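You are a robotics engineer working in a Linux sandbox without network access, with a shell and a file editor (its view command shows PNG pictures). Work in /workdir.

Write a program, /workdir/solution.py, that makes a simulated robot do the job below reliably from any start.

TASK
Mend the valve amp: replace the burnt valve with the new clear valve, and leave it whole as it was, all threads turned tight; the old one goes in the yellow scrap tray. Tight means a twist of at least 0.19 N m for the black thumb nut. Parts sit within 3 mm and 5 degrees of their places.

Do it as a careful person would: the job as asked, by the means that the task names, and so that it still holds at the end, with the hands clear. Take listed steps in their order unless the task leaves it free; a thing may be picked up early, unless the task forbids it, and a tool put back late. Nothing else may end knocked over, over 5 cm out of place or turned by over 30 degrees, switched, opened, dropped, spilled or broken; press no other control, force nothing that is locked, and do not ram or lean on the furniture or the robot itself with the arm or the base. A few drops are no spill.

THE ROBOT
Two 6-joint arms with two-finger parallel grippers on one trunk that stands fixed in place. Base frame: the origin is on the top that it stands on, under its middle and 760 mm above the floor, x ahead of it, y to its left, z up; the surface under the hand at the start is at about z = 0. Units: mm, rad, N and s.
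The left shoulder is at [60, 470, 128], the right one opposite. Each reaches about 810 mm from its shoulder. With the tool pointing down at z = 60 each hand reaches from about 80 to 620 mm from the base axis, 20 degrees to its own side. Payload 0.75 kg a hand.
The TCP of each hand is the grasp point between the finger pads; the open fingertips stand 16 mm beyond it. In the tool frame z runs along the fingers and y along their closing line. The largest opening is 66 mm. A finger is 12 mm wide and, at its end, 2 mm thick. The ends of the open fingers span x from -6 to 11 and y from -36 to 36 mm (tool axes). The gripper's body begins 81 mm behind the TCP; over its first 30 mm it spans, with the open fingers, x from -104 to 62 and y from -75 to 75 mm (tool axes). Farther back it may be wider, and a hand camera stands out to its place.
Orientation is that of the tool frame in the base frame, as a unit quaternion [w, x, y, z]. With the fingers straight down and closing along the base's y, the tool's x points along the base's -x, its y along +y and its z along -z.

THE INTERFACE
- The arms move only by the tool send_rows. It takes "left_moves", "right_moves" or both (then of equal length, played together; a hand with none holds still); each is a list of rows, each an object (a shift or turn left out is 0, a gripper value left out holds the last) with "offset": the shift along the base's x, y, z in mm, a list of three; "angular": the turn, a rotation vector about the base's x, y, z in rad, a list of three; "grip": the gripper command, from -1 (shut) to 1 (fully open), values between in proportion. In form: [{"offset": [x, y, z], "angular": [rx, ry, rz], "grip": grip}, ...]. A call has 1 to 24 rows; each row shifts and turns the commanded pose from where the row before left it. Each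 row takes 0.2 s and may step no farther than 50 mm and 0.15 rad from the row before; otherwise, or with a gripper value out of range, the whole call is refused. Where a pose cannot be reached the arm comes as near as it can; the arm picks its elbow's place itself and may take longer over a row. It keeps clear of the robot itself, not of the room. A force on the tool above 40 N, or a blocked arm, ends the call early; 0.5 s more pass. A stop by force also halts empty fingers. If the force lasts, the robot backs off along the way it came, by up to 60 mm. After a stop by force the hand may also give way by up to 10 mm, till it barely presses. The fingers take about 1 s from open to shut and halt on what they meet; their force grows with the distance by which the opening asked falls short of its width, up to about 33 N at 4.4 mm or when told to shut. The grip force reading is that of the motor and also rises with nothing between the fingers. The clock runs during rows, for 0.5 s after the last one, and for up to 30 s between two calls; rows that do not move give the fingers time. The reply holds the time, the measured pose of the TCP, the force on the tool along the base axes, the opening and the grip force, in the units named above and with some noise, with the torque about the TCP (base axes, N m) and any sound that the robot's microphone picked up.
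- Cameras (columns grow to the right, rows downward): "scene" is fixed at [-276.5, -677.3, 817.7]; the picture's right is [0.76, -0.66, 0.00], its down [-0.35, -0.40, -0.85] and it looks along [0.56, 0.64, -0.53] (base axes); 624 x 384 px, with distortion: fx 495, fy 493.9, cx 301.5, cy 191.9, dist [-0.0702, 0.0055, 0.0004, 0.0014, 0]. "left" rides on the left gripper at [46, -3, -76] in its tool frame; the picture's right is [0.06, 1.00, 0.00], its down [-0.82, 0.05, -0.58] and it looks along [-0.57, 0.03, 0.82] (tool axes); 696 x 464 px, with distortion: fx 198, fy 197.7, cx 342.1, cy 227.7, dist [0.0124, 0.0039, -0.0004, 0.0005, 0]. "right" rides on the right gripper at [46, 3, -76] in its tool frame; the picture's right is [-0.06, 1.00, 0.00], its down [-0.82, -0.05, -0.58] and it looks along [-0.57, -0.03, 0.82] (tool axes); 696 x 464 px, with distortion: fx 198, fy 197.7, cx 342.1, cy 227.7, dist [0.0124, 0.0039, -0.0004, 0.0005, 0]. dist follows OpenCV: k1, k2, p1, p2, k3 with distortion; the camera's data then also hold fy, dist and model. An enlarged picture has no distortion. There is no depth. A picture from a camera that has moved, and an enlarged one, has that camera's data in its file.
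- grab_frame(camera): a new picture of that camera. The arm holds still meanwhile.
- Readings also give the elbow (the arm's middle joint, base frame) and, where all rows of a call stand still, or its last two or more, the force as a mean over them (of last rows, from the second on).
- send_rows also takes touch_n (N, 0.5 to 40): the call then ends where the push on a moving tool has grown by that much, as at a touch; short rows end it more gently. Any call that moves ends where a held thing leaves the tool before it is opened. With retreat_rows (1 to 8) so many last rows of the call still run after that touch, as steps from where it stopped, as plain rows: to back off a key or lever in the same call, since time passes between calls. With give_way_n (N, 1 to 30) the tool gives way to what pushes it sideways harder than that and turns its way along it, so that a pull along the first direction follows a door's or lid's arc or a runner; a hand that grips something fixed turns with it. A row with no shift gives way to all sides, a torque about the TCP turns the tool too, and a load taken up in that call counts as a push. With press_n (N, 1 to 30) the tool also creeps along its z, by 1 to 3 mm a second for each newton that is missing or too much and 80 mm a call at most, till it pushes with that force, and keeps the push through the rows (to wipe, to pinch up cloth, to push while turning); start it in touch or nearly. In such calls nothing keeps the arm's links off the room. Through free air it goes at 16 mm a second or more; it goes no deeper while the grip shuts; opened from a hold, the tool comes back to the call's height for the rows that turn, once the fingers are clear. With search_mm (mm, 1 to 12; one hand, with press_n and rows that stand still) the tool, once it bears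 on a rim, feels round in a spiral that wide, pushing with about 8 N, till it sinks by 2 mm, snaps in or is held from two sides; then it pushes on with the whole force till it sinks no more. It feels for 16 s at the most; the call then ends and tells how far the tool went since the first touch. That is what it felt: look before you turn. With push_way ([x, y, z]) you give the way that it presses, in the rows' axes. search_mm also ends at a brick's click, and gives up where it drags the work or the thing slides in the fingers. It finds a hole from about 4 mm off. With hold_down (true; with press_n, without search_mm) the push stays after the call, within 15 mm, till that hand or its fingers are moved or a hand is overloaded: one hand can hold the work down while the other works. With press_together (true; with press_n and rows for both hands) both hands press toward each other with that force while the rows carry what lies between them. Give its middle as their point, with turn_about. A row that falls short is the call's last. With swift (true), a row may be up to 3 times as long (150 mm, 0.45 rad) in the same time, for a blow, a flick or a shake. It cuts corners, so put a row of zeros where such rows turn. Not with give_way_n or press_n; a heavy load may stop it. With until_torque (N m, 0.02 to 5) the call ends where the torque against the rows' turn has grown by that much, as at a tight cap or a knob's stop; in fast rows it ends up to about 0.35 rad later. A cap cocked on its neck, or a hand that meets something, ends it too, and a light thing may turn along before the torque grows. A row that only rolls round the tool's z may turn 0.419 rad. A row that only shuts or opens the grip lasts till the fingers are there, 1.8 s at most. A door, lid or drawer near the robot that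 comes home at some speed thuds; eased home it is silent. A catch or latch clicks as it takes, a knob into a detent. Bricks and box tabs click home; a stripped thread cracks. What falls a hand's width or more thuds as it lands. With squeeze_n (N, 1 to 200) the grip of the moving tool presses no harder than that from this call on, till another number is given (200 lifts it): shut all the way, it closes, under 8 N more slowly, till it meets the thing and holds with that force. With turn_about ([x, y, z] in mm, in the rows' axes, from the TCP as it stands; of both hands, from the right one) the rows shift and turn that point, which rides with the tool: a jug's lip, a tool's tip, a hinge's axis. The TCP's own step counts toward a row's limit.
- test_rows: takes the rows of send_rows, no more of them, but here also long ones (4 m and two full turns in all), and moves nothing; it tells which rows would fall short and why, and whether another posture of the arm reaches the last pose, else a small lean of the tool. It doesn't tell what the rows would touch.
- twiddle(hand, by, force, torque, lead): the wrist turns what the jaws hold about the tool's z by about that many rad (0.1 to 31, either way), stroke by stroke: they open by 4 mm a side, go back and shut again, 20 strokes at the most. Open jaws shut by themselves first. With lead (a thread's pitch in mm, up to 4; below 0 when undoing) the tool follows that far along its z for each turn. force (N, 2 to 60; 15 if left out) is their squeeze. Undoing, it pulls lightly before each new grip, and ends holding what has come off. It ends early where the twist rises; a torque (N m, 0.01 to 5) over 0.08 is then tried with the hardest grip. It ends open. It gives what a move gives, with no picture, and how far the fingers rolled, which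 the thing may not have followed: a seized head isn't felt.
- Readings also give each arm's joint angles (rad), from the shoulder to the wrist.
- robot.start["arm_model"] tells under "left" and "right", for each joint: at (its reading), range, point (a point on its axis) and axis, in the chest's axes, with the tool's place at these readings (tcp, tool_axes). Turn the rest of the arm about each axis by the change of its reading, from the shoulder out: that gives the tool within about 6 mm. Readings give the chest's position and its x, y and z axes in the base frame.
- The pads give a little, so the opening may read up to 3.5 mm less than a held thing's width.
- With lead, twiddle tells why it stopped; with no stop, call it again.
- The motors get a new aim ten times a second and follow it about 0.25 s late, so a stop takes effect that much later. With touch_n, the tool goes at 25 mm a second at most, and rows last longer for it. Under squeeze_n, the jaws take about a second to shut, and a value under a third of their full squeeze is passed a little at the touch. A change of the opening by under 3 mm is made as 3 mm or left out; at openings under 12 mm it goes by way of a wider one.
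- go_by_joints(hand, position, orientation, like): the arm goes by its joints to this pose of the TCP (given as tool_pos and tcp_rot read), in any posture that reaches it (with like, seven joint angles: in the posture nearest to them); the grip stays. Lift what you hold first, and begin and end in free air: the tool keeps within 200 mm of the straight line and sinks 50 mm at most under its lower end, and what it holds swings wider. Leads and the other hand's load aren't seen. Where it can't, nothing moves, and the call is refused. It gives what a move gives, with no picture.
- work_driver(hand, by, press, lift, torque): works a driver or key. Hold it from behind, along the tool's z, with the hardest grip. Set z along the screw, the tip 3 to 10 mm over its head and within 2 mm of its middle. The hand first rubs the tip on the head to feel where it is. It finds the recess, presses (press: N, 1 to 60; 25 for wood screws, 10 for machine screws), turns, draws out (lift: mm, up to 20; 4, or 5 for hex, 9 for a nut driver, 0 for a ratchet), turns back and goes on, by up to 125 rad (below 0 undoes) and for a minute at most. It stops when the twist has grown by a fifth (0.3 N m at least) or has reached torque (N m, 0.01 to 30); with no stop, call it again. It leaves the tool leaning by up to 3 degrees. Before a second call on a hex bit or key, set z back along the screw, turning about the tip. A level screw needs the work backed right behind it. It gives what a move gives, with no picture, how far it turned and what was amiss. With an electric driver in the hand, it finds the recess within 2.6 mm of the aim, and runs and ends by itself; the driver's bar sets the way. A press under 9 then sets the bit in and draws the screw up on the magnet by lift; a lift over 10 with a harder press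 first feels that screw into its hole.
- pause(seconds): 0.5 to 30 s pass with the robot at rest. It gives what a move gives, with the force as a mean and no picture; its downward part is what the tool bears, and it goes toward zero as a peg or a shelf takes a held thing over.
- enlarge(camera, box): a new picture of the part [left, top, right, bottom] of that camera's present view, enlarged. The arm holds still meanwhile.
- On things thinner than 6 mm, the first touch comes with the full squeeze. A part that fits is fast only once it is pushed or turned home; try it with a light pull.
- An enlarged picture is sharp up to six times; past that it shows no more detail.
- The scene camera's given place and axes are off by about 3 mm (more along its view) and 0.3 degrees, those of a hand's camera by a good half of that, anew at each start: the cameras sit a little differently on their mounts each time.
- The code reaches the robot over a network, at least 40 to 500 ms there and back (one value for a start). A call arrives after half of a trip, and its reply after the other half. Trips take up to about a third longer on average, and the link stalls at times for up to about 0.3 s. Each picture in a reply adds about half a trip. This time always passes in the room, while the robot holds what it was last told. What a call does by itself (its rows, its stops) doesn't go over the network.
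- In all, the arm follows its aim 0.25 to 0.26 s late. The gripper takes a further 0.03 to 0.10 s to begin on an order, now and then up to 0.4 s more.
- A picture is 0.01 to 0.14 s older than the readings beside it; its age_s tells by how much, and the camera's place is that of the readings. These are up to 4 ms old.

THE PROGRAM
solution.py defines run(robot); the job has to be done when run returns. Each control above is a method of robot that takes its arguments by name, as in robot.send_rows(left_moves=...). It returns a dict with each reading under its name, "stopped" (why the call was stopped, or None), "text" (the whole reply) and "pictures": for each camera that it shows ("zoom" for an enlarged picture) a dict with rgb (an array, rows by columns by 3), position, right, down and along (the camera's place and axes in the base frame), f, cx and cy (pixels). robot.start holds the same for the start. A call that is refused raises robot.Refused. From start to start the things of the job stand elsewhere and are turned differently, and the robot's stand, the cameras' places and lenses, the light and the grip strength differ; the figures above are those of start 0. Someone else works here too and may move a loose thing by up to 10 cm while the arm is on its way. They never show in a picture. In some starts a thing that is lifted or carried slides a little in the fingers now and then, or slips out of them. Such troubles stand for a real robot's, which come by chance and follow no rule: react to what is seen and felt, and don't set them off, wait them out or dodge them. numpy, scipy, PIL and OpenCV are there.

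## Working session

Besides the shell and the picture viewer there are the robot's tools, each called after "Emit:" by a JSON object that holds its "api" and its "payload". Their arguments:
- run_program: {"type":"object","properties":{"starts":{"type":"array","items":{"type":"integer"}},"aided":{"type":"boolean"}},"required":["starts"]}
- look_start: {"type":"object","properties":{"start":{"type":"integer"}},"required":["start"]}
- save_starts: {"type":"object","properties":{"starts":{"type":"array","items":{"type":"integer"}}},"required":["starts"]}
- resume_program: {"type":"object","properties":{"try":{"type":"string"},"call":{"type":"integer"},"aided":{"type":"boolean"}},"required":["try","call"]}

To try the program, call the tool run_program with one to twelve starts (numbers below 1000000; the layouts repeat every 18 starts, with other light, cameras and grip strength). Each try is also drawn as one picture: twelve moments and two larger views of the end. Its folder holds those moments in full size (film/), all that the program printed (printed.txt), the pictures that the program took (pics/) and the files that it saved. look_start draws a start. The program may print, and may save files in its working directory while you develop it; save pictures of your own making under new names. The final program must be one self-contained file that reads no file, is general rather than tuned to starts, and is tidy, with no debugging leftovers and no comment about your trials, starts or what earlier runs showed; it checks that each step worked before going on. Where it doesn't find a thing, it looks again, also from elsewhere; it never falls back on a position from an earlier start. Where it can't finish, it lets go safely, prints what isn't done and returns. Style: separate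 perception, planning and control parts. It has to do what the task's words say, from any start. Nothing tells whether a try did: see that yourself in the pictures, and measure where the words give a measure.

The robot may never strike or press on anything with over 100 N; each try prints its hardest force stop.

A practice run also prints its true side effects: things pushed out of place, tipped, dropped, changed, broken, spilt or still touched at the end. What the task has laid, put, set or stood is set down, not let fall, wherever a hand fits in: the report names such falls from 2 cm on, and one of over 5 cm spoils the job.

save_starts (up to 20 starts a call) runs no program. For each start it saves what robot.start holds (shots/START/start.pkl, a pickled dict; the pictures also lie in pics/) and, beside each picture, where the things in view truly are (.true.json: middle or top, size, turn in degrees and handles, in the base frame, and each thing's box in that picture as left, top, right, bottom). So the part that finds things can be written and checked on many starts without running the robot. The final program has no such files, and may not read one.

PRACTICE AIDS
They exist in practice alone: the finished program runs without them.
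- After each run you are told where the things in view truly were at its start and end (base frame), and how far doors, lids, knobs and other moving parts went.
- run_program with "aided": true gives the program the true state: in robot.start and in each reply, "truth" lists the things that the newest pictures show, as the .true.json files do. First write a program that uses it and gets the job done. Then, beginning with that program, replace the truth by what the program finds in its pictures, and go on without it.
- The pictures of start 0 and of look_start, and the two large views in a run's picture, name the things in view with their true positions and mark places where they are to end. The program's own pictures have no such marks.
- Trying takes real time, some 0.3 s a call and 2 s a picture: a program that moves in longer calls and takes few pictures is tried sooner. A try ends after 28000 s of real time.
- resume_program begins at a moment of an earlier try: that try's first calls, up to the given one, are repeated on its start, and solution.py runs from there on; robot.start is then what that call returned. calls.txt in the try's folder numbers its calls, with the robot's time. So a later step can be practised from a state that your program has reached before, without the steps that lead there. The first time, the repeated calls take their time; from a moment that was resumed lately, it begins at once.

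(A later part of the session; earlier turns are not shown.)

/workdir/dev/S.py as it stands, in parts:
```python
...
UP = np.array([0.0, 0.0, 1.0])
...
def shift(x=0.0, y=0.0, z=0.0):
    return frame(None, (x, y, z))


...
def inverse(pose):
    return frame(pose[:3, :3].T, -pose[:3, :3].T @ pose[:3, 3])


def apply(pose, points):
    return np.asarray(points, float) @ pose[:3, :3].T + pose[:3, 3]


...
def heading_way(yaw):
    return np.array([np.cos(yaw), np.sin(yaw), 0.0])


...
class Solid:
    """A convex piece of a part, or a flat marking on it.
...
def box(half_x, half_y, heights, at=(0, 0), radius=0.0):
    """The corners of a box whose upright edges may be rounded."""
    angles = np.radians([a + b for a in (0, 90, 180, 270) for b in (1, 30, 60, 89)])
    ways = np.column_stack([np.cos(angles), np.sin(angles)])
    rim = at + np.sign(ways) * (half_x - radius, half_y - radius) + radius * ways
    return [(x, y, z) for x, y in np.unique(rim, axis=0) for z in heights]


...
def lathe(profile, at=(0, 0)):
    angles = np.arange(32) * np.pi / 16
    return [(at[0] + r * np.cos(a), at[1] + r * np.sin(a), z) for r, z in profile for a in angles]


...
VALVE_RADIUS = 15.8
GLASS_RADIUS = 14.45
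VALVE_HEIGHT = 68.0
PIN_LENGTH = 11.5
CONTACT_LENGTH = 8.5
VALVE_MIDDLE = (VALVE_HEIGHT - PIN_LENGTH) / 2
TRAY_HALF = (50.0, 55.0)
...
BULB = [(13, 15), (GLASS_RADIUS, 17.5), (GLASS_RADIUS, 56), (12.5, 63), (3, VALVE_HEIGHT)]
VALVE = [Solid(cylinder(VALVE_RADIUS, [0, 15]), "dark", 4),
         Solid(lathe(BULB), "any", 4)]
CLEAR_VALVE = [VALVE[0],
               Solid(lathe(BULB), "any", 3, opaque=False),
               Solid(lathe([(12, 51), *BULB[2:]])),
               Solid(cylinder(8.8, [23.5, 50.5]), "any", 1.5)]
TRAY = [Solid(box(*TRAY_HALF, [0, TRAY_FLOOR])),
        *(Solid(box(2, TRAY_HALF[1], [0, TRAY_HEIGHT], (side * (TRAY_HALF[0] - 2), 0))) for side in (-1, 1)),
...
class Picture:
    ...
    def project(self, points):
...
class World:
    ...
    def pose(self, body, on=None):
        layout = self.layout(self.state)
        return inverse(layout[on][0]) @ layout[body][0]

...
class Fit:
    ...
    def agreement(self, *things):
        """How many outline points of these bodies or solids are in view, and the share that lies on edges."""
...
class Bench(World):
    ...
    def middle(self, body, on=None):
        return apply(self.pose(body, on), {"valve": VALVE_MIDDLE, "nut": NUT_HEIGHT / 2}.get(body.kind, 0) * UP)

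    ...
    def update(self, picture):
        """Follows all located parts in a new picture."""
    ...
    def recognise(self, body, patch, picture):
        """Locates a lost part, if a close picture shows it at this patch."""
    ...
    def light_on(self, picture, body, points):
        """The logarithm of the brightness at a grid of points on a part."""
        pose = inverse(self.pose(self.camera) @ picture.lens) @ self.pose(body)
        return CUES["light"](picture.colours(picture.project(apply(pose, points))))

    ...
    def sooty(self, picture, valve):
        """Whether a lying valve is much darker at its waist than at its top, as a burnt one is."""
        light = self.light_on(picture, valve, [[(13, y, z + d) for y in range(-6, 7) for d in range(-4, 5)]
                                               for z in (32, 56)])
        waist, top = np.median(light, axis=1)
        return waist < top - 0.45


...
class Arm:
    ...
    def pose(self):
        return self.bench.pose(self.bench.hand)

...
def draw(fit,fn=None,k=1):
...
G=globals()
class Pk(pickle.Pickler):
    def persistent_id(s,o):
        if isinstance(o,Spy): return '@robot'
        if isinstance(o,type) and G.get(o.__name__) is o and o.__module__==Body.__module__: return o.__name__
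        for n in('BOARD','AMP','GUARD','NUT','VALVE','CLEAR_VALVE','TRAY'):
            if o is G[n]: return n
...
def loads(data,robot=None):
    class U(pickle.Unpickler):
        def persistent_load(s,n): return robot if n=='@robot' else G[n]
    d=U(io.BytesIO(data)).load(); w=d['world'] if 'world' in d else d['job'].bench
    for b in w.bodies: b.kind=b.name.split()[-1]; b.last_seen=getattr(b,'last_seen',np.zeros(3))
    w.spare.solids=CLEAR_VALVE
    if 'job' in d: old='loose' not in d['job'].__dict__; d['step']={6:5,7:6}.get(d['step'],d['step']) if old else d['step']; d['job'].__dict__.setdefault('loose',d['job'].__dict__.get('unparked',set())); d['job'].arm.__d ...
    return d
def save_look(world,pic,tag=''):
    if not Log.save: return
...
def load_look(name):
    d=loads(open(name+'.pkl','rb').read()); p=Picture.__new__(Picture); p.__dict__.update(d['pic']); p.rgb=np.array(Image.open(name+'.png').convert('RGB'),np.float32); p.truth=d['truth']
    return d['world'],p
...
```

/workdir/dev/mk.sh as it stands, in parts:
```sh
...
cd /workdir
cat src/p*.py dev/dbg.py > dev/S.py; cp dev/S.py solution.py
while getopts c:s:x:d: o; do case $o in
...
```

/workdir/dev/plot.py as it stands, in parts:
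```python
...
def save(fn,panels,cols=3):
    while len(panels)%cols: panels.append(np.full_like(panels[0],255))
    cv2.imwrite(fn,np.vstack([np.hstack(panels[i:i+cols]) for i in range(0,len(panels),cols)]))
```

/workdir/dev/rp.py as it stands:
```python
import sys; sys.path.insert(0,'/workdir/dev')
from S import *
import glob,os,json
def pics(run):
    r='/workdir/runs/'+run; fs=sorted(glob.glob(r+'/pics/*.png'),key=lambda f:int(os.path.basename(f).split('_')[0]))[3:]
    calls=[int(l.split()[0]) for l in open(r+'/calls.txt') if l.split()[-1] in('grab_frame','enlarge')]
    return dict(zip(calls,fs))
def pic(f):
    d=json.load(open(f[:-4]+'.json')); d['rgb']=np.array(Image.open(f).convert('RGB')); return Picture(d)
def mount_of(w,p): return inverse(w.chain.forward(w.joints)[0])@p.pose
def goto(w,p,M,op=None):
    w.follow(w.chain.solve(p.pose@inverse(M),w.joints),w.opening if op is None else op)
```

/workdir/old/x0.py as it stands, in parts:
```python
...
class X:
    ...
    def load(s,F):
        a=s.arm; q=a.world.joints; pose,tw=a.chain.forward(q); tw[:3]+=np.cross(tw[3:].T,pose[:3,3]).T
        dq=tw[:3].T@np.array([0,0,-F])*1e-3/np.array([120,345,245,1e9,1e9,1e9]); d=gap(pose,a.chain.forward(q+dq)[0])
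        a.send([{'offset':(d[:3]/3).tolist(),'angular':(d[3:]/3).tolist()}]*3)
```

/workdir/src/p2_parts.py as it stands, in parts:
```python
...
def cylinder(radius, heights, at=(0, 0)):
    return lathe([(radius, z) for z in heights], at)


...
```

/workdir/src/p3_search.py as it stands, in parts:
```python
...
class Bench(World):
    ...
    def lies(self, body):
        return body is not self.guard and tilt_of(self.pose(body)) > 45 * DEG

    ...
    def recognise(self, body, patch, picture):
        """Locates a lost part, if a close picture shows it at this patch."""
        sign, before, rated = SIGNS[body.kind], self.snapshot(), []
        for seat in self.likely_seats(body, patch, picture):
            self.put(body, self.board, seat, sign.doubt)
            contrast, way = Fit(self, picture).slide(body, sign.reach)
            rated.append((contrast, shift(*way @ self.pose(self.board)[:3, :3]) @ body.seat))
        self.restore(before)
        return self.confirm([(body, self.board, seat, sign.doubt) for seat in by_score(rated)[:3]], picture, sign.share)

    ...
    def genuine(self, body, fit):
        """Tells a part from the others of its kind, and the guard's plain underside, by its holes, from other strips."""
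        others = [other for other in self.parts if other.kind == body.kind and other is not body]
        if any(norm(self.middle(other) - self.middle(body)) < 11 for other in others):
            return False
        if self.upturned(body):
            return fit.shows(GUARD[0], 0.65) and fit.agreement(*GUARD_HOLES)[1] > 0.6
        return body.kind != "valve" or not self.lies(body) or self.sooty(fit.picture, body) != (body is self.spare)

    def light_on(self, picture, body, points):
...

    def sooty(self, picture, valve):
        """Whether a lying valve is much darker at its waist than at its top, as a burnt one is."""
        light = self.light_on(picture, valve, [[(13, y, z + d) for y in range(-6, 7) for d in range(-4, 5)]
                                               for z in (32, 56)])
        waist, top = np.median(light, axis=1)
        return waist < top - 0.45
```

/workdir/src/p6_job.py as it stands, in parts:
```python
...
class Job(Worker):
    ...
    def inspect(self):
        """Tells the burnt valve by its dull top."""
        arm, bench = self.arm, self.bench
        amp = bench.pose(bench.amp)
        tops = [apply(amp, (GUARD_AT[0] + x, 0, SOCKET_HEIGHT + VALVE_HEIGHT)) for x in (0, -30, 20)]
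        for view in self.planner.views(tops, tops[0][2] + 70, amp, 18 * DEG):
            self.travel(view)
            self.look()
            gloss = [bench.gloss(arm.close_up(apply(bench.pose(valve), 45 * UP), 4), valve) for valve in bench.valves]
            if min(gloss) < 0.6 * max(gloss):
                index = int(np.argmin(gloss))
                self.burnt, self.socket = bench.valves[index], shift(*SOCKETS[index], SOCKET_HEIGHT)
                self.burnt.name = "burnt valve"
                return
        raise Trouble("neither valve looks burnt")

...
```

```bash
cd /workdir/dev && cat > t_vc.py <<'P'
from rp import *
from multiprocessing import Pool
import pickle
C=pickle.load(open('/workdir/dev/vcases.pkl','rb'))
def one(case):
    f,g,i,x,at,tilt,d=case
    w,p=load_look(f); _,c=load_look(g); n=(w.valves+[w.spare])[i]
    if abs(c.focal[0]/p.focal[0]-3)>0.8: return None
    ch=w.choose; res={}
    def choose(*a):
        fit=ch(*a); res.update(ag=fit.agreement(n),err=norm(w.middle(n)-at),sooty=w.sooty(c,n),axis=w.pose(n)[:3,2])
        im=draw(fit); X,Y=c.project(apply(inverse(w.pose(w.camera)@c.lens),w.middle(n))).astype(int); r=120
        X=np.clip(X,0,im.shape[1]); Y=np.clip(Y,0,im.shape[0])
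        res['im']=cv2.copyMakeBorder(im,r,r,r,r,0)[Y:Y+2*r,X:X+2*r]
        return fit
    w.choose=choose; t=time.process_time(); ok=w.recognise(n,x,c)
    return dict(res,name=g[14:],i=i,tilt=tilt,d=d,ok=ok,t=time.process_time()-t)
if __name__=='__main__':
    from collections import defaultdict
    per=defaultdict(list)
    for c in C: per[(c[0][14:-6],c[2],c[6]<45)].append(c)
    sel=[c for k,v in per.items() for c in (v[:6] if k[2] else v[:(3 if len(sys.argv)>1 else 0)])]
    R=[r for r in Pool(2).map(one,sel,1) if r]
    pickle.dump(R,open('/workdir/dev/vres.pkl','wb'))
    per=defaultdict(list)
    for r in R:
        if r['d']<45: per[(r['name'][:-6],r['i'],int(r['tilt']))].append(r)
    for k,v in per.items(): print(k,' '.join('%s%.2f/%.0f'%('+' if r['ok'] else '-',r['ag'][1],r['err']) for r in v))
    pos=[r for r in R if r['d']<45]
    print('good',sum(r['ok'] and r['err']<6 for r in pos),'wrong',sum(r['ok'] and r['err']>=6 for r in pos),'of',len(pos),'false',[(r['name'],r['ag']) for r in R if r['d']>=45 and r['ok'] and r['err']>6],'of',len(R)-len(pos),'cpu',np.mean([r['t'] for r in R]))
P
time python t_vc.py neg
```

```text
('034_start17', 0, 92) -0.52/50 -0.44/53 +0.70/2
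('035_start17', 0, 92) -0.76/5
('036_start102', 2, 93) +0.63/2
('036_start102', 0, 92) +0.70/6
('037_start17', 0, 92) -0.44/34 -0.40/34 -0.45/50
('038_start105', 0, 92) +0.71/6 +0.67/6 +0.74/5 +0.79/5 +0.69/6 +0.71/6
('040_start115', 2, 92) -0.51/1
('041_start115', 0, 92) +0.73/5 +0.72/4 -0.52/13 +0.69/5 -0.80/7 -0.76/7
('041_start115', 2, 50) -0.75/5 +0.75/5 +0.63/5 -0.33/21 -0.32/10 -0.38/10
('042_start115', 0, 92) +0.73/5
('042_start115', 2, 92) -0.43/32 -0.47/17 +0.69/1
('053_start115', 0, 94) +0.56/1
('057_start105', 0, 73) -0.69/13 -0.52/5 -0.51/5 +0.67/4
('057_start107', 0, 70) -0.38/30 -0.49/28 -0.44/11 -0.42/13 +0.65/4
('060_start105', 0, 73) +0.62/5
('061_start107', 0, 70) -0.40/30 -0.44/8 -0.52/51 -0.54/22 +0.58/24 -0.49/24
('062_start105', 0, 73) +0.58/5
('063_start107', 0, 70) -0.36/25 -0.46/8 -0.42/11 +0.61/4
('085_start117', 0, 92) -0.40/37 -0.50/10 -0.33/32 -0.34/34 -0.47/37 -0.41/17
('085_start118', 0, 92) -0.41/33 -0.56/48 -0.72/42 -0.46/16 -0.39/1 -0.46/27
('085_start119', 0, 92) +0.75/5 +0.77/5
('085_start119', 2, 92) -0.48/0 +0.63/0 -0.46/0 +0.59/2
('085_start120', 0, 92) +0.69/4 +0.68/3 -0.74/4 +0.80/5 +0.66/4
('085_start120', 2, 92) +0.61/1
('085_start121', 0, 92) +0.69/4 +0.69/4 -0.74/5 +0.74/4 +0.65/3
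('085_start121', 2, 92) +0.76/2
('085_start122', 0, 92) +0.61/1
('085_start123', 0, 92) +0.78/6 +0.76/5
('085_start123', 2, 110) -0.52/1 +0.73/3 -0.46/3 -0.31/24
good 38 wrong 3 of 91 false [('041_start115/L227c', (64, np.float64(0.75))), ('041_start115/L228c', (64, np.float64(0.765625)))] of 76 cpu 2.9496397856467067
real	4m14.867s
user	8m22.226s
sys	0m1.028s
```

```bash
cd /workdir/dev && cat > t_vm.py <<'P'
import pickle,numpy as np,cv2,sys
from PIL import Image
R=pickle.load(open('/workdir/dev/vres.pkl','rb'))
F=[r for r in R if (r['d']<45 and not(r['ok'] and r['err']<8)) or (r['d']>=45 and r['ok'])]
a=int(sys.argv[1]); F=F[a:a+28]; out=[]
for r in F:
    im=r['im'].copy(); cv2.putText(im,'%s %d'%(r['name'].replace('start',''),r['i']),(2,12),0,0.42,(255,255,0)); cv2.putText(im,'%d/%.2f e%.0f d%.0f s%d ok%d'%(*r['ag'],r['err'],r['d'],r['sooty'],r['ok']),(2,234),0,0.42,(255,255,0)); out.append(im)
while len(out)%7: out.append(np.zeros((240,240,3),np.uint8))
Image.fromarray(np.vstack([np.hstack(out[i:i+7]) for i in range(0,len(out),7)])).save('/workdir/v/n.png')
P
python t_vm.py 0; cp ../v/n.png ../v/n0.png; python t_vm.py 28
```

```text
(no output)
```

View /workdir/v/n0.png

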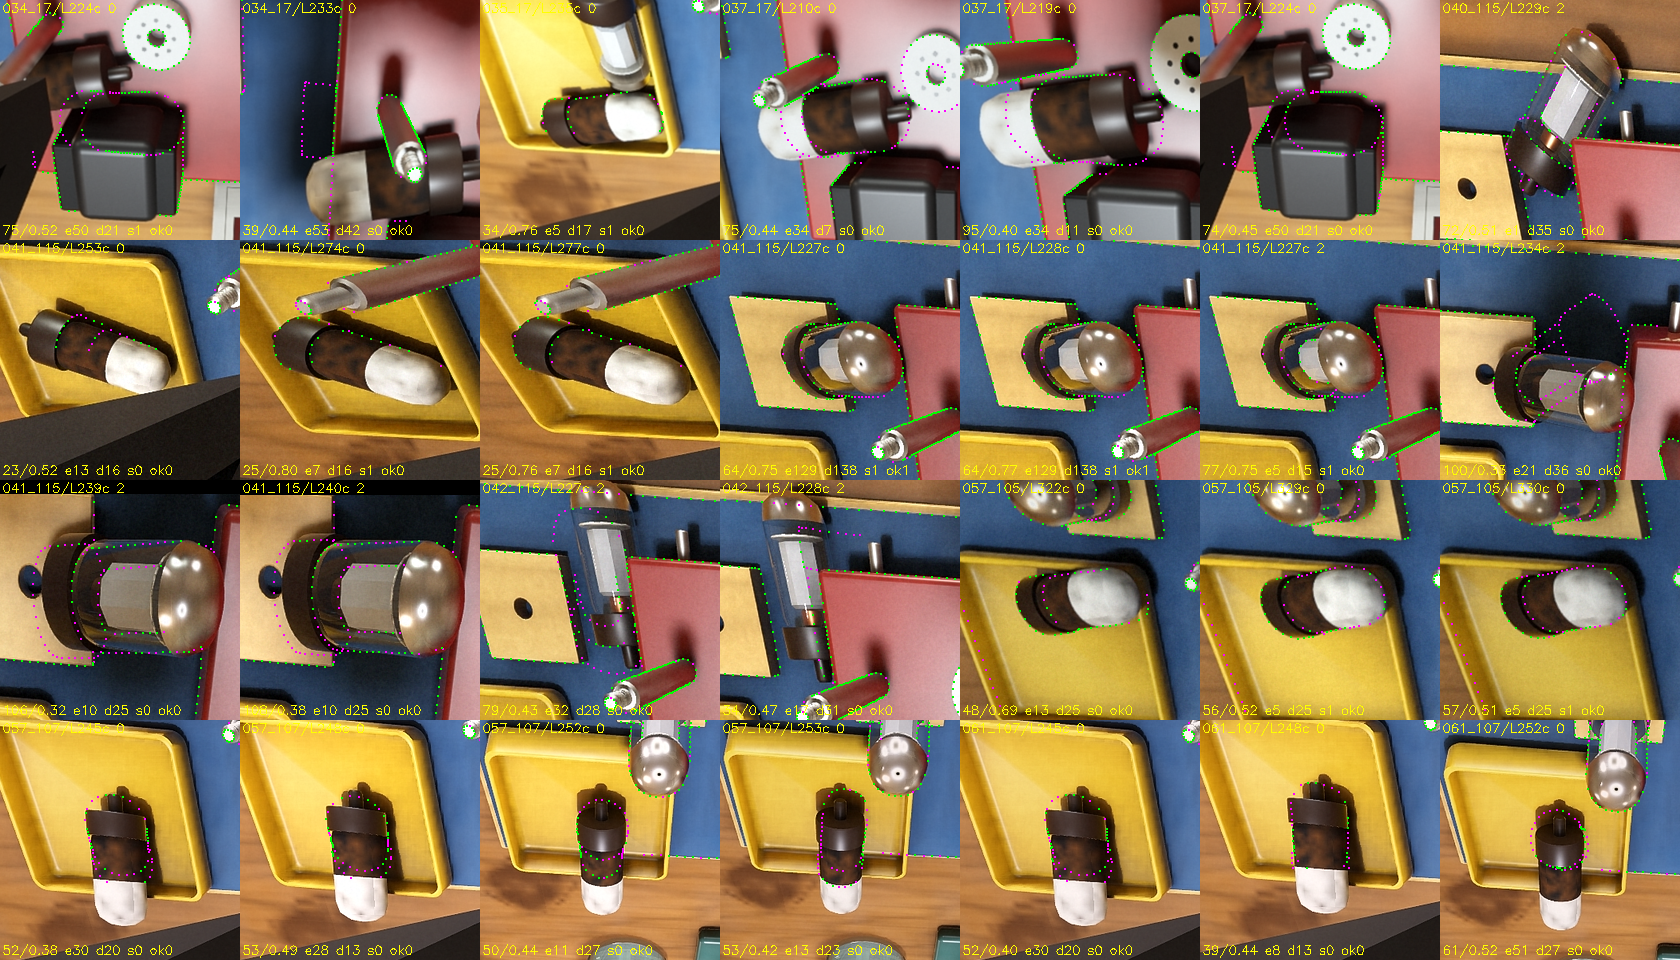

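View /workdir/v/n.png

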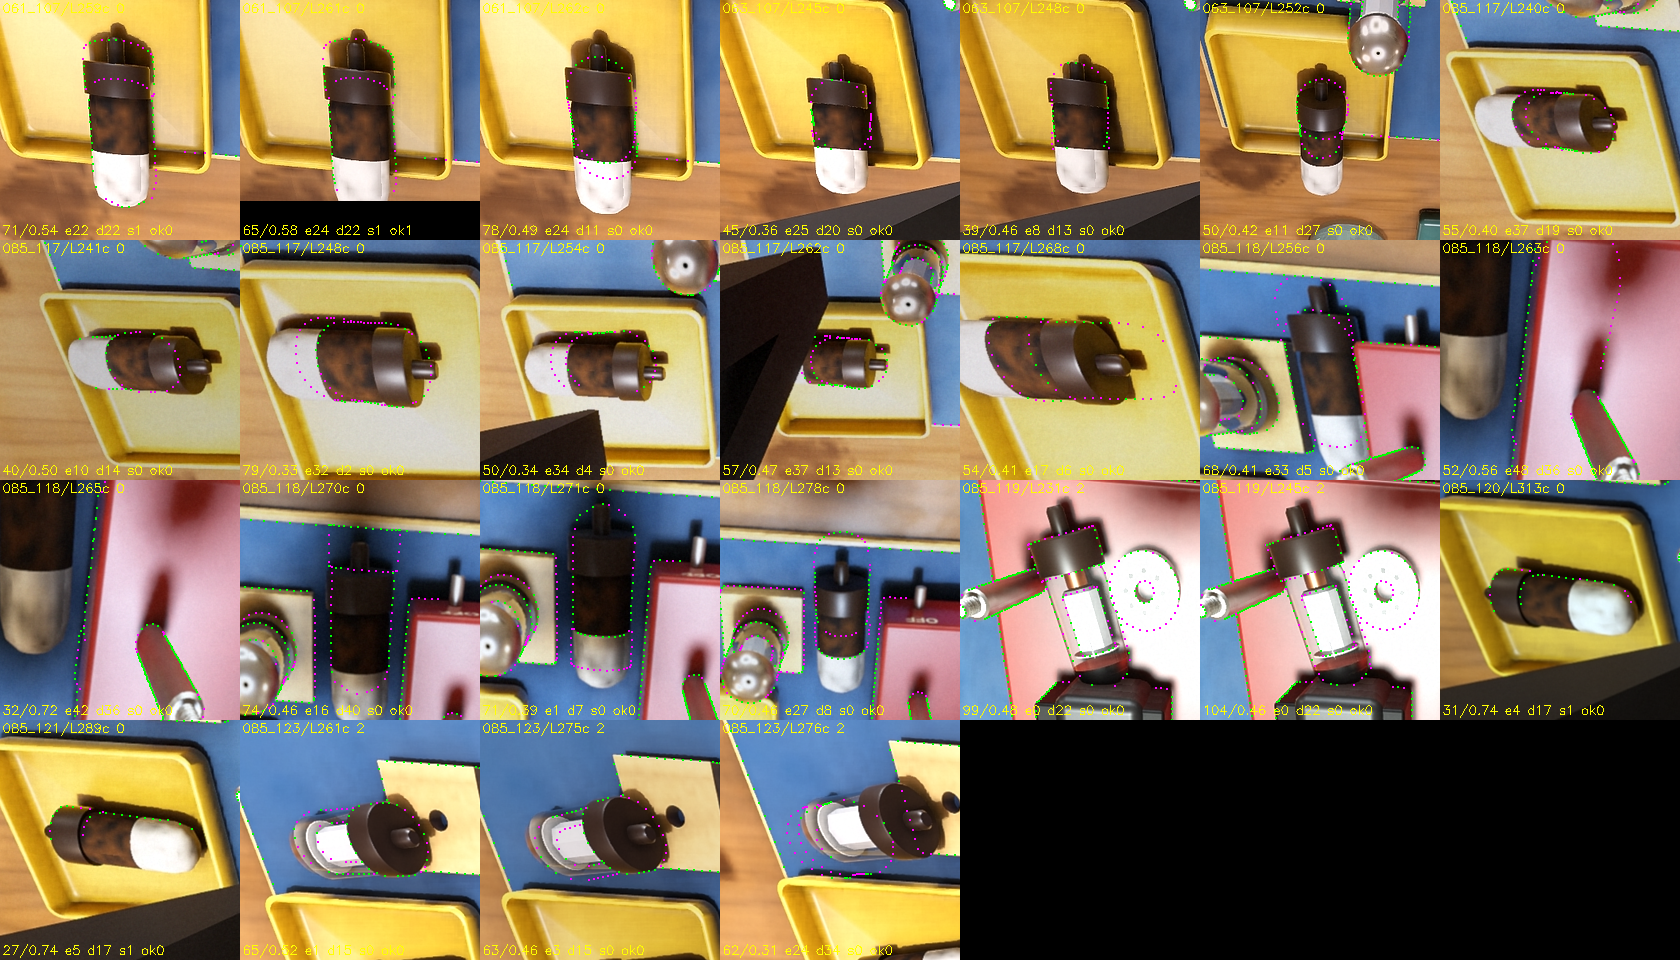

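```bash
cd /workdir && python - <<'P'
s=open('src/p2_parts.py').read()
s=s.replace('''TRAY = [Solid(box(*TRAY_HALF''','''BURNT_VALVE = [Solid(lathe([(VALVE_RADIUS, 0), (VALVE_RADIUS, 15), (GLASS_RADIUS, SOOT_HEIGHT)]), "dark", 4),
               Solid(lathe([(GLASS_RADIUS, SOOT_HEIGHT), *BULB[2:]]), "any", 4)]
TRAY = [Solid(box(*TRAY_HALF''')
s=s.replace('''VALVE_HEIGHT = 68.0
''','''VALVE_HEIGHT = 68.0
SOOT_HEIGHT = 43.0
''')
open('src/p2_parts.py','w').write(s)
s=open('dev/dbg.py').read()
s=s.replace("'CLEAR_VALVE','TRAY')","'CLEAR_VALVE','BURNT_VALVE','TRAY')")
s=s.replace("    w.spare.solids=CLEAR_VALVE\n","    w.spare.solids=CLEAR_VALVE\n    for b in w.valves:\n        if b.name=='burnt valve': b.solids=G['BURNT_VALVE']\n")
open('dev/dbg.py','w').write(s)
P
cat > dev/mks.sh <<'P'
#!/bin/bash
cd /workdir; cat src/p*.py dev/dbg.py > dev/S.py
P
bash dev/mks.sh; cd dev; cat > t_sh.py <<'P'
from rp import *
import S,pickle
C=pickle.load(open('/workdir/dev/vcases.pkl','rb'))
seen={}
for f,g,i,x,at,tilt,d in C:
    k=f[14:-6]
    if i==2 or d>45 or seen.get(k,0)>=1 or k[:3] in('034','037','057','061','063') or k in('085_start117','085_start118'): continue
    w,p=load_look(f); _,c=load_look(g); n=w.valves[i]; n.solids=VALVE
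    if not w.recognise(n,x,c): continue
    seen[k]=seen.get(k,0)+1
    eye=w.pose(w.camera,n)[:3,3]; a=np.arctan2(eye[1],eye[0])
    zs=np.arange(30,55,0.25)
    L=w.light_on(c,n,[[(GLASS_RADIUS*np.cos(a+t),GLASS_RADIUS*np.sin(a+t),z) for t in np.linspace(-.7,.7,9)] for z in zs]).mean(1)
    L=np.exp(L); print(g[14:],zs[np.argmax(np.gradient(L))])
P
python t_sh.py
```

```text
036_start102/L320c 44.25
038_start105/L234c 42.0
041_start115/L225c 40.0
042_start115/L229c 40.0
053_start115/L201c 40.25
060_start105/L322c 43.0
062_start105/L322c 42.5
085_start119/L232c 41.5
085_start120/L300c 42.0
085_start121/L273c 41.75
085_start122/L237c 41.75
085_start123/L260c 43.25
```

```bash
cd /workdir && sed -i 's/^SOOT_HEIGHT = 43.0/SOOT_HEIGHT = 42.0/' src/p2_parts.py && bash dev/mks.sh && cd dev && time python t_vc.py && python t_vm.py 0
```

```text
('034_start17', 0, 92) -0.46/50 -0.28/37 +0.58/2
('035_start17', 0, 92) -0.61/5
('036_start102', 2, 93) +0.63/2
('036_start102', 0, 92) +0.58/5
('037_start17', 0, 92) +0.55/2 -0.52/1 -0.49/49
('038_start105', 0, 92) +0.70/6 +0.70/6 +0.63/5 +0.62/5 +0.70/6 +0.70/6
('040_start115', 2, 92) -0.51/1
('041_start115', 0, 92) +0.64/4 -0.36/15 -0.57/23 +0.65/5 -0.76/7 -0.80/7
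('041_start115', 2, 50) -0.75/5 +0.75/5 +0.63/5 -0.33/21 -0.32/10 -0.38/10
('042_start115', 0, 92) +0.67/4
('042_start115', 2, 92) -0.43/32 -0.47/17 +0.69/1
('053_start115', 0, 94) +0.67/1
('057_start105', 0, 73) +0.69/5 +0.65/5 +0.60/5 -0.53/5
('057_start107', 0, 70) -0.36/7 -0.54/8 +0.65/6 -0.46/19 -0.49/5
('060_start105', 0, 73) +0.64/5
('061_start107', 0, 70) -0.38/7 -0.54/18 +0.64/6 -0.48/6 -0.52/6 -0.38/13
('062_start105', 0, 73) +0.64/5
('063_start107', 0, 70) -0.45/7 -0.49/28 -0.51/10 -0.48/5
('085_start117', 0, 92) -0.49/4 -0.47/31 -0.39/29 -0.60/31 -0.38/38 +0.60/4
('085_start118', 0, 92) -0.48/32 -0.60/41 -0.77/37 -0.48/22 -0.51/2 -0.50/2
('085_start119', 0, 92) +0.69/6 +0.71/5
('085_start119', 2, 92) -0.48/0 +0.63/0 -0.46/0 +0.59/2
('085_start120', 0, 92) +0.62/4 +0.67/3 -0.44/22 +0.65/5 -0.35/33
('085_start120', 2, 92) +0.61/1
('085_start121', 0, 92) +0.65/4 +0.58/3 -0.55/23 +0.65/4 -0.41/3
('085_start121', 2, 92) +0.76/2
('085_start122', 0, 92) -0.49/2
('085_start123', 0, 92) +0.74/6 +0.72/5
('085_start123', 2, 110) -0.52/1 +0.73/3 -0.46/3 -0.31/24
good 37 wrong 3 of 91 false [] of 0 cpu 2.942264086516484
real	2m19.079s
user	4m33.771s
sys	0m0.678s
```

View /workdir/v/n.png

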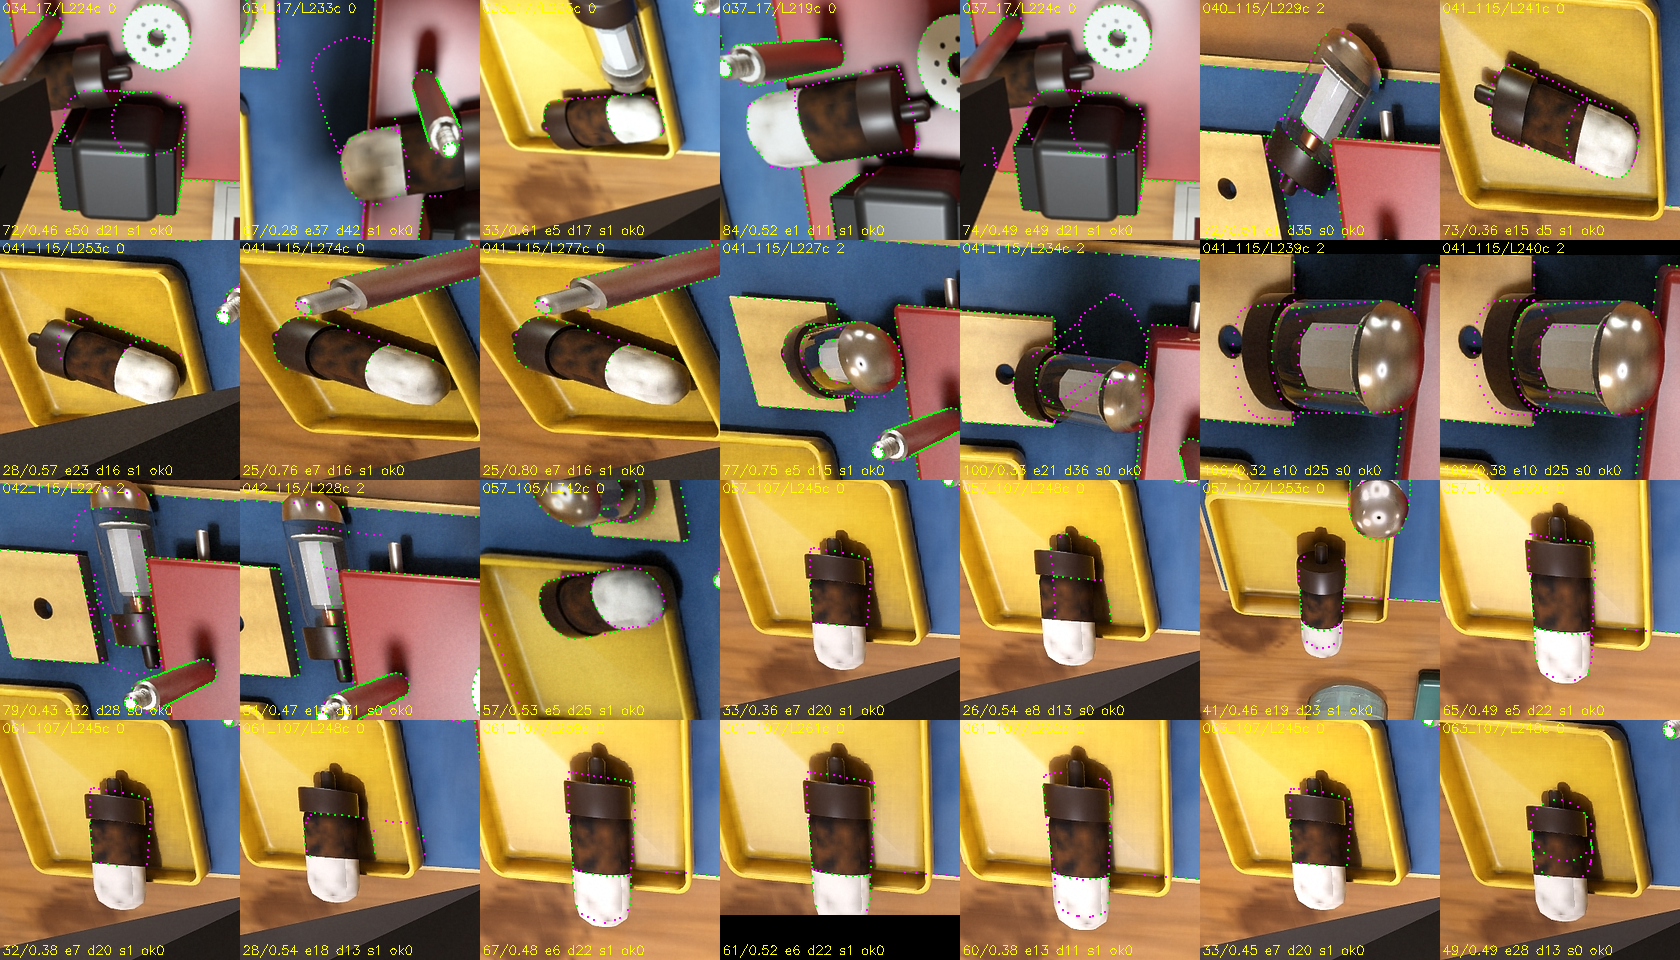

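```bash
cd /workdir && python - <<'P'
s=open('src/p2_parts.py').read()
a=s.index('BURNT_VALVE = '); b=s.index('TRAY = [')
s=s[:a]+'''BURNT_VALVE = [Solid(VALVE[0].points, "any", 4),
               Solid(cylinder(GLASS_RADIUS, [8, SOOT_HEIGHT]), "dark", 4),
               Solid(lathe([(GLASS_RADIUS, SOOT_HEIGHT), *BULB[2:]]), "any", 4)]
'''+s[b:]
open('src/p2_parts.py','w').write(s)
s=open('dev/t_vc.py').read()
s=s.replace("axis=w.pose(n)[:3,2])","axis=w.pose(n)[:3,2],soot=soot(w,c,n),parts=[fit.agreement(s) for s in n.solids])")
s=s.replace("def one(case):",'''def soot(w,c,n):
    eye=w.pose(w.camera,n)[:3,3]; a=np.arctan2(eye[1],eye[0])
    L=w.light_on(c,n,[[(GLASS_RADIUS*np.cos(a+t),GLASS_RADIUS*np.sin(a+t),SOOT_HEIGHT+s*z) for t in np.linspace(-.7,.7,9) for z in range(3,16)] for s in(-1,1)])
    return np.percentile(L[1],15)-np.percentile(L[0],85)
def one(case):''')
s=s.replace("'%s%.2f/%.0f'%('+' if r['ok'] else '-',r['ag'][1],r['err'])","'%s%d:%.2f/%.0f(%.1f)'%('+' if r['ok'] else '-',*r['ag'],r['err'],r['soot'])")
s=s.replace("    pos=[r","    print('neg',' '.join('%d|%d:%.2f(%.1f)'%(r['i'],*r['ag'],r['soot']) for r in R if r['d']>=45 and r['err']>8 and r['ag'][1]>0.4 and r['ag'][0]>25))\n    pos=[r")
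s=s.replace("r['err']<6","r['err']<8").replace("r['err']>=6","r['err']>=8")
open('dev/t_vc.py','w').write(s)
P
bash dev/mks.sh && cd dev && time python t_vc.py neg && python t_vm.py 0
```

```text
('034_start17', 0, 92) -72:0.46/49(-0.6) -32:0.25/38(-1.0) +102:0.69/2(1.1)
('035_start17', 0, 92) -34:0.62/5(1.0)
('036_start102', 2, 93) +102:0.63/2(-1.1)
('036_start102', 0, 92) +51:0.69/6(1.0)
('037_start17', 0, 92) -67:0.58/32(-1.6) -92:0.53/18(-0.5) -74:0.41/48(-0.7)
('038_start105', 0, 92) +53:0.72/6(1.2) +53:0.72/6(1.2) +69:0.62/5(1.1) +72:0.65/5(1.2) +57:0.74/6(1.2) +57:0.72/6(1.2)
('040_start115', 2, 92) -72:0.51/1(-1.2)
('041_start115', 0, 92) +53:0.64/5(1.1) -74:0.42/15(0.9) -29:0.55/23(0.8) +60:0.55/6(1.2) -25:0.68/7(0.9) -25:0.68/7(0.9)
('041_start115', 2, 50) -77:0.75/5(-0.2) +77:0.75/5(-0.7) +111:0.63/5(-0.8) -100:0.33/21(-1.5) -106:0.32/10(-0.7) -108:0.38/10(-0.8)
('042_start115', 0, 92) +53:0.68/5(1.0)
('042_start115', 2, 92) -79:0.43/32(-0.6) -34:0.47/17(-1.1) +111:0.69/1(-0.7)
('053_start115', 0, 94) +71:0.76/1(1.0)
('057_start105', 0, 73) +58:0.67/5(1.3) +58:0.69/5(1.2) +59:0.59/5(1.2) -59:0.53/5(1.2)
('057_start107', 0, 70) -32:0.53/22(1.0) -30:0.63/7(-0.5) +63:0.67/5(1.1) -51:0.45/10(-0.3) -78:0.46/4(1.1)
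('060_start105', 0, 73) +58:0.66/5(1.3)
('061_start107', 0, 70) -33:0.45/21(1.0) -33:0.58/7(-0.5) +63:0.65/5(1.1) -75:0.39/5(1.1) -71:0.52/23(-0.1) -76:0.42/24(-0.4)
('062_start105', 0, 73) +58:0.64/5(1.3)
('063_start107', 0, 70) -54:0.46/29(-0.5) -33:0.55/7(-0.5) +65:0.65/5(1.0) +81:0.56/5(1.1)
('085_start117', 0, 92) -56:0.32/36(-0.5) -49:0.35/12(-0.7) +77:0.56/4(0.8) -49:0.55/30(-1.6) -58:0.45/38(-0.8) +59:0.64/4(0.9)
('085_start118', 0, 92) -62:0.47/31(-0.2) -42:0.40/42(-0.3) -22:0.45/46(-0.1) -86:0.42/21(-0.5) +86:0.69/1(1.1) +81:0.72/1(0.8)
('085_start119', 0, 92) -53:0.53/15(-0.2) +55:0.71/5(1.0)
('085_start119', 2, 92) -99:0.48/0(-1.1) +125:0.63/0(-0.9) -104:0.46/0(-1.1) +68:0.59/2(-1.0)
('085_start120', 0, 92) +53:0.68/4(1.1) +52:0.63/5(1.1) -34:0.35/4(0.7) +57:0.68/5(1.2) -77:0.35/30(-0.9)
('085_start120', 2, 92) +93:0.61/1(-1.2)
('085_start121', 0, 92) +55:0.67/4(1.0) +55:0.69/5(0.9) -32:0.50/25(0.6) +61:0.72/4(1.0) -80:0.35/30(-1.0)
('085_start121', 2, 92) +111:0.76/2(-1.3)
('085_start122', 0, 92) +68:0.57/2(1.2)
('085_start123', 0, 92) +53:0.74/6(1.0) +53:0.74/5(1.1)
('085_start123', 2, 110) -65:0.52/1(-0.7) +94:0.73/3(-0.9) -63:0.46/3(-0.8) -62:0.31/24(-0.3)
neg 0|41:0.41(-0.9) 0|58:0.43(0.1) 0|58:0.45(0.0) 2|48:0.58(1.0) 0|38:0.58(0.0) 2|72:0.54(1.2) 2|74:0.53(1.2) 2|79:0.48(-1.1) 0|56:0.41(-1.0) 0|64:0.59(-0.2) 0|64:0.59(-0.1) 0|68:0.50(-0.4) 2|70:0.57(1.1) 2|89:0.53(-0.4) 0|54:0.52(-0.7) 0|38:0.55(-0.3) 0|61:0.51(-0.5) 2|71:0.59(1.0) 0|39:0.46(-0.3) 0|36:0.47(-0.6) 0|38:0.53(-0.6) 0|43:0.47(-0.2) 0|83:0.55(-1.1) 0|101:0.66(-0.9) 0|86:0.53(-1.1) 2|70:0.54(1.0) 0|76:0.45(-0.9) 2|69:0.55(1.1) 2|48:0.46(-1.1) 2|69:0.55(1.0) 0|59:0.58(-1.4) 0|81:0.43(-1.2) 2|68:0.62(1.0) 2|54:0.43(-0.8)
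good 44 wrong 0 of 91 false [('041_start115/L227c', (64, np.float64(0.59375))), ('041_start115/L228c', (64, np.float64(0.59375)))] of 76 cpu 3.1445995753532925
real	4m31.572s
user	8m54.568s
sys	0m0.998s
```

```bash
cd /workdir && python - <<'P'
s=open('src/p3_search.py').read()
old='''            rated.append((contrast, shift(*way @ self.pose(self.board)[:3, :3]) @ body.seat))
'''
new='''            body.seat = shift(*way @ self.pose(self.board)[:3, :3]) @ seat
            rated.append((contrast + self.in_colour(body, picture), body.seat))
'''
assert old in s; s=s.replace(old,new)
old='''        """Tells a part from the others of its kind, and the guard's plain underside, by its holes, from other strips."""
'''
new='''        """Tells a part from others of its kind, and the guard's plain underside, by its holes, from other strips."""
'''
assert old in s; s=s.replace(old,new)
old='''        return body.kind != "valve" or not self.lies(body) or self.sooty(fit.picture, body) != (body is self.spare)
'''
new='''        return self.in_colour(body, fit.picture)

    def in_colour(self, body, picture):
        """Whether a part is coloured as it should be: of the fallen valves, only the burnt one is sooty."""
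        return body.kind != "valve" or not self.lies(body) or self.sooty(picture, body) != (body is self.spare)
'''
assert old in s; s=s.replace(old,new)
a=s.index('    def sooty(')
s=s[:a]+'''    def sooty(self, picture, valve):
        """Whether the near side of a lying valve is much darker at its waist than at its top, as a burnt one's is."""
        x, y = self.pose(self.camera, valve)[:2, 3]
        side = [GLASS_RADIUS * heading_way(np.arctan2(y, x) + turn) for turn in np.linspace(-0.7, 0.7, 9)]
        waist, top = self.light_on(picture, valve, [
            [point + (SOOT_HEIGHT + way * z) * UP for point in side for z in range(3, 16)] for way in (-1, 1)])
        return np.percentile(waist, 85) < np.percentile(top, 15) - 0.4
'''
open('src/p3_search.py','w').write(s)
s=open('src/p6_job.py').read()
old='''                self.burnt.name = "burnt valve"
'''
new='''                self.burnt.name, self.burnt.solids = "burnt valve", BURNT_VALVE
'''
assert old in s; s=s.replace(old,new)
open('src/p6_job.py','w').write(s)
P
bash dev/mks.sh && cd dev && time python t_vc.py neg && python t_vm.py 0
```

```text
('034_start17', 0, 92) -46:0.30/31(0.5) -80:0.28/39(0.6) +102:0.69/2(1.1)
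('035_start17', 0, 92) -34:0.62/5(1.0)
('036_start102', 2, 93) +102:0.63/2(-1.1)
('036_start102', 0, 92) +51:0.69/6(1.0)
('037_start17', 0, 92) -79:0.41/2(1.1) -91:0.47/18(1.0) -46:0.33/29(0.5)
('038_start105', 0, 92) +53:0.72/6(1.2) +53:0.72/6(1.2) +69:0.62/5(1.1) +72:0.65/5(1.2) +57:0.74/6(1.2) +57:0.72/6(1.2)
('040_start115', 2, 92) -72:0.51/1(-1.2)
('041_start115', 0, 92) +53:0.70/6(1.2) -74:0.42/15(0.9) -29:0.66/4(0.8) +60:0.55/6(1.2) -25:0.68/7(0.9) -25:0.68/7(0.9)
('041_start115', 2, 50) +77:0.75/5(-0.2) +77:0.75/5(-0.7) +111:0.63/5(-0.8) -100:0.33/21(-1.5) -106:0.32/10(-0.7) -108:0.38/10(-0.8)
('042_start115', 0, 92) +53:0.68/5(1.0)
('042_start115', 2, 92) -79:0.43/32(-0.6) -34:0.47/17(-1.1) +111:0.69/1(-0.7)
('053_start115', 0, 94) +71:0.76/1(1.0)
('057_start105', 0, 73) +58:0.67/5(1.3) +58:0.69/5(1.2) +59:0.59/5(1.2) -59:0.53/5(1.2)
('057_start107', 0, 70) -38:0.58/6(1.0) -32:0.47/18(1.3) +63:0.67/5(1.1) -50:0.42/19(1.1) -69:0.49/5(1.0)
('060_start105', 0, 73) +58:0.66/5(1.3)
('061_start107', 0, 70) -38:0.63/6(1.0) -32:0.44/19(1.3) +65:0.66/5(1.0) -74:0.50/5(1.0) +75:0.57/5(1.0) -83:0.43/4(0.7)
('062_start105', 0, 73) +58:0.64/5(1.3)
('063_start107', 0, 70) -38:0.61/6(1.0) -31:0.42/18(1.3) +65:0.72/6(1.1) +81:0.56/5(1.1)
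('085_start117', 0, 92) +57:0.63/5(0.8) -59:0.29/5(0.8) +77:0.56/4(0.8) -46:0.50/6(0.8) -61:0.39/17(0.8) +59:0.64/4(0.9)
('085_start118', 0, 92) +44:0.57/1(0.7) -51:0.29/28(0.9) -52:0.31/26(0.8) -69:0.33/28(0.6) +86:0.69/1(1.1) +81:0.72/1(0.8)
('085_start119', 0, 92) +54:0.70/6(1.0) +55:0.71/5(1.0)
('085_start119', 2, 92) -99:0.48/0(-1.1) +125:0.63/0(-0.9) -104:0.46/0(-1.1) +68:0.59/2(-1.0)
('085_start120', 0, 92) +53:0.68/4(1.1) +52:0.65/3(0.8) -34:0.35/4(0.7) +57:0.68/5(1.2) +71:0.61/3(0.8)
('085_start120', 2, 92) +93:0.61/1(-1.2)
('085_start121', 0, 92) +55:0.67/4(1.0) +55:0.69/5(0.9) -32:0.50/25(0.6) +61:0.72/4(1.0) -70:0.44/4(0.9)
('085_start121', 2, 92) +111:0.76/2(-1.3)
('085_start122', 0, 92) +68:0.57/2(1.2)
('085_start123', 0, 92) +53:0.74/6(1.0) +53:0.74/5(1.1)
('085_start123', 2, 110) -65:0.52/1(-0.7) +94:0.73/3(-0.9) -63:0.46/3(-0.8) -62:0.31/24(-0.3)
neg 0|41:0.41(-0.9) 2|61:0.48(-1.3) 2|61:0.41(-1.3) 2|79:0.48(-1.1) 2|70:0.43(-0.3) 2|89:0.53(-0.4) 0|38:0.55(-0.3) 2|71:0.42(-0.3) 0|58:0.43(0.4) 0|62:0.40(0.7) 2|70:0.47(-0.2) 0|30:0.43(0.6) 2|48:0.46(-1.1) 0|57:0.42(0.7) 2|54:0.43(-0.8)
good 50 wrong 0 of 91 false [] of 76 cpu 3.7356654527544926
real	5m21.538s
user	10m33.608s
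sys	0m0.975s
```

```bash
cd /workdir/dev && cat > t_bn.py <<'P'
from rp import *
from multiprocessing import Pool
def one(r):
    out=[]
    for f in sorted(glob.glob(r+'/L???.pkl')):
        if not 180<int(f[-7:-4])<260: continue
        res=[]
        for sol in(VALVE,BURNT_VALVE):
            w,p=load_look(f[:-4]); b=[v for v in w.valves if v.name=='burnt valve' and v.located]
            if not b or w.lies(b[0]): break
            b[0].solids=sol; fit=w.update(p); res.append((fit.agreement(b[0]),w.pose(b[0],w.hand)))
        if res: out.append('%s%s %d:%.2f>%d:%.2f d%.1f'%(f[-7:-4],'H' if w.held else '',*res[0][0],*res[1][0],norm(apply(res[0][1],52*UP)-apply(res[1][1],52*UP))))
    return r[14:]+' '+' | '.join(out[:7])
if __name__=='__main__':
    rs=sorted(glob.glob('/workdir/runs/08[245]*'))[:16]
    for o in Pool(2).map(one,rs,1): print(o)
P
python t_bn.py
```

```text
082_start101 
084_start101 
085_start116 240 52:0.71>51:0.65 d0.2 | 241 187:0.90>185:0.68 d0.1 | 244 94:0.81>91:0.59 d0.1 | 255H 50:0.82>47:0.72 d1.8 | 257H 52:0.83>49:0.78 d1.3 | 259H 52:0.67>47:0.77 d0.8
085_start117 205 53:0.70>51:0.65 d0.2 | 206 175:0.85>174:0.72 d0.1 | 209 93:0.73>91:0.64 d0.1 | 226H 50:0.80>47:0.79 d1.8
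085_start118 222 55:0.76>54:0.61 d0.4 | 223 186:0.85>182:0.64 d0.2 | 226 99:0.77>94:0.50 d0.1 | 242H 52:0.79>48:0.77 d1.9
085_start119 183 93:0.80>90:0.60 d0.1 | 195H 49:0.84>45:0.82 d1.3 | 197H 49:0.88>46:0.89 d1.1 | 199H 47:0.77>47:0.77 d0.9
085_start120 243 52:0.71>52:0.62 d0.3 | 244 179:0.85>179:0.63 d0.1 | 247 93:0.78>94:0.59 d0.0
085_start121 216 54:0.56>51:0.61 d0.3 | 217 183:0.86>184:0.64 d0.1 | 220 99:0.71>99:0.57 d0.1 | 237H 46:0.76>44:0.84 d1.3 | 239H 46:0.70>42:0.76 d1.1 | 241H 46:0.67>43:0.67 d0.8
085_start122 209 53:0.75>51:0.67 d0.3 | 210 185:0.89>181:0.65 d0.1 | 213 93:0.78>91:0.59 d0.1 | 225H 61:0.79>55:0.82 d1.0
085_start123 203 53:0.70>60:0.72 d0.2 | 204 184:0.92>185:0.65 d0.1 | 207 97:0.78>93:0.57 d0.1 | 219H 50:0.76>47:0.68 d1.1 | 221H 52:0.88>47:0.81 d1.1 | 223H 51:0.75>48:0.71 d0.8
```

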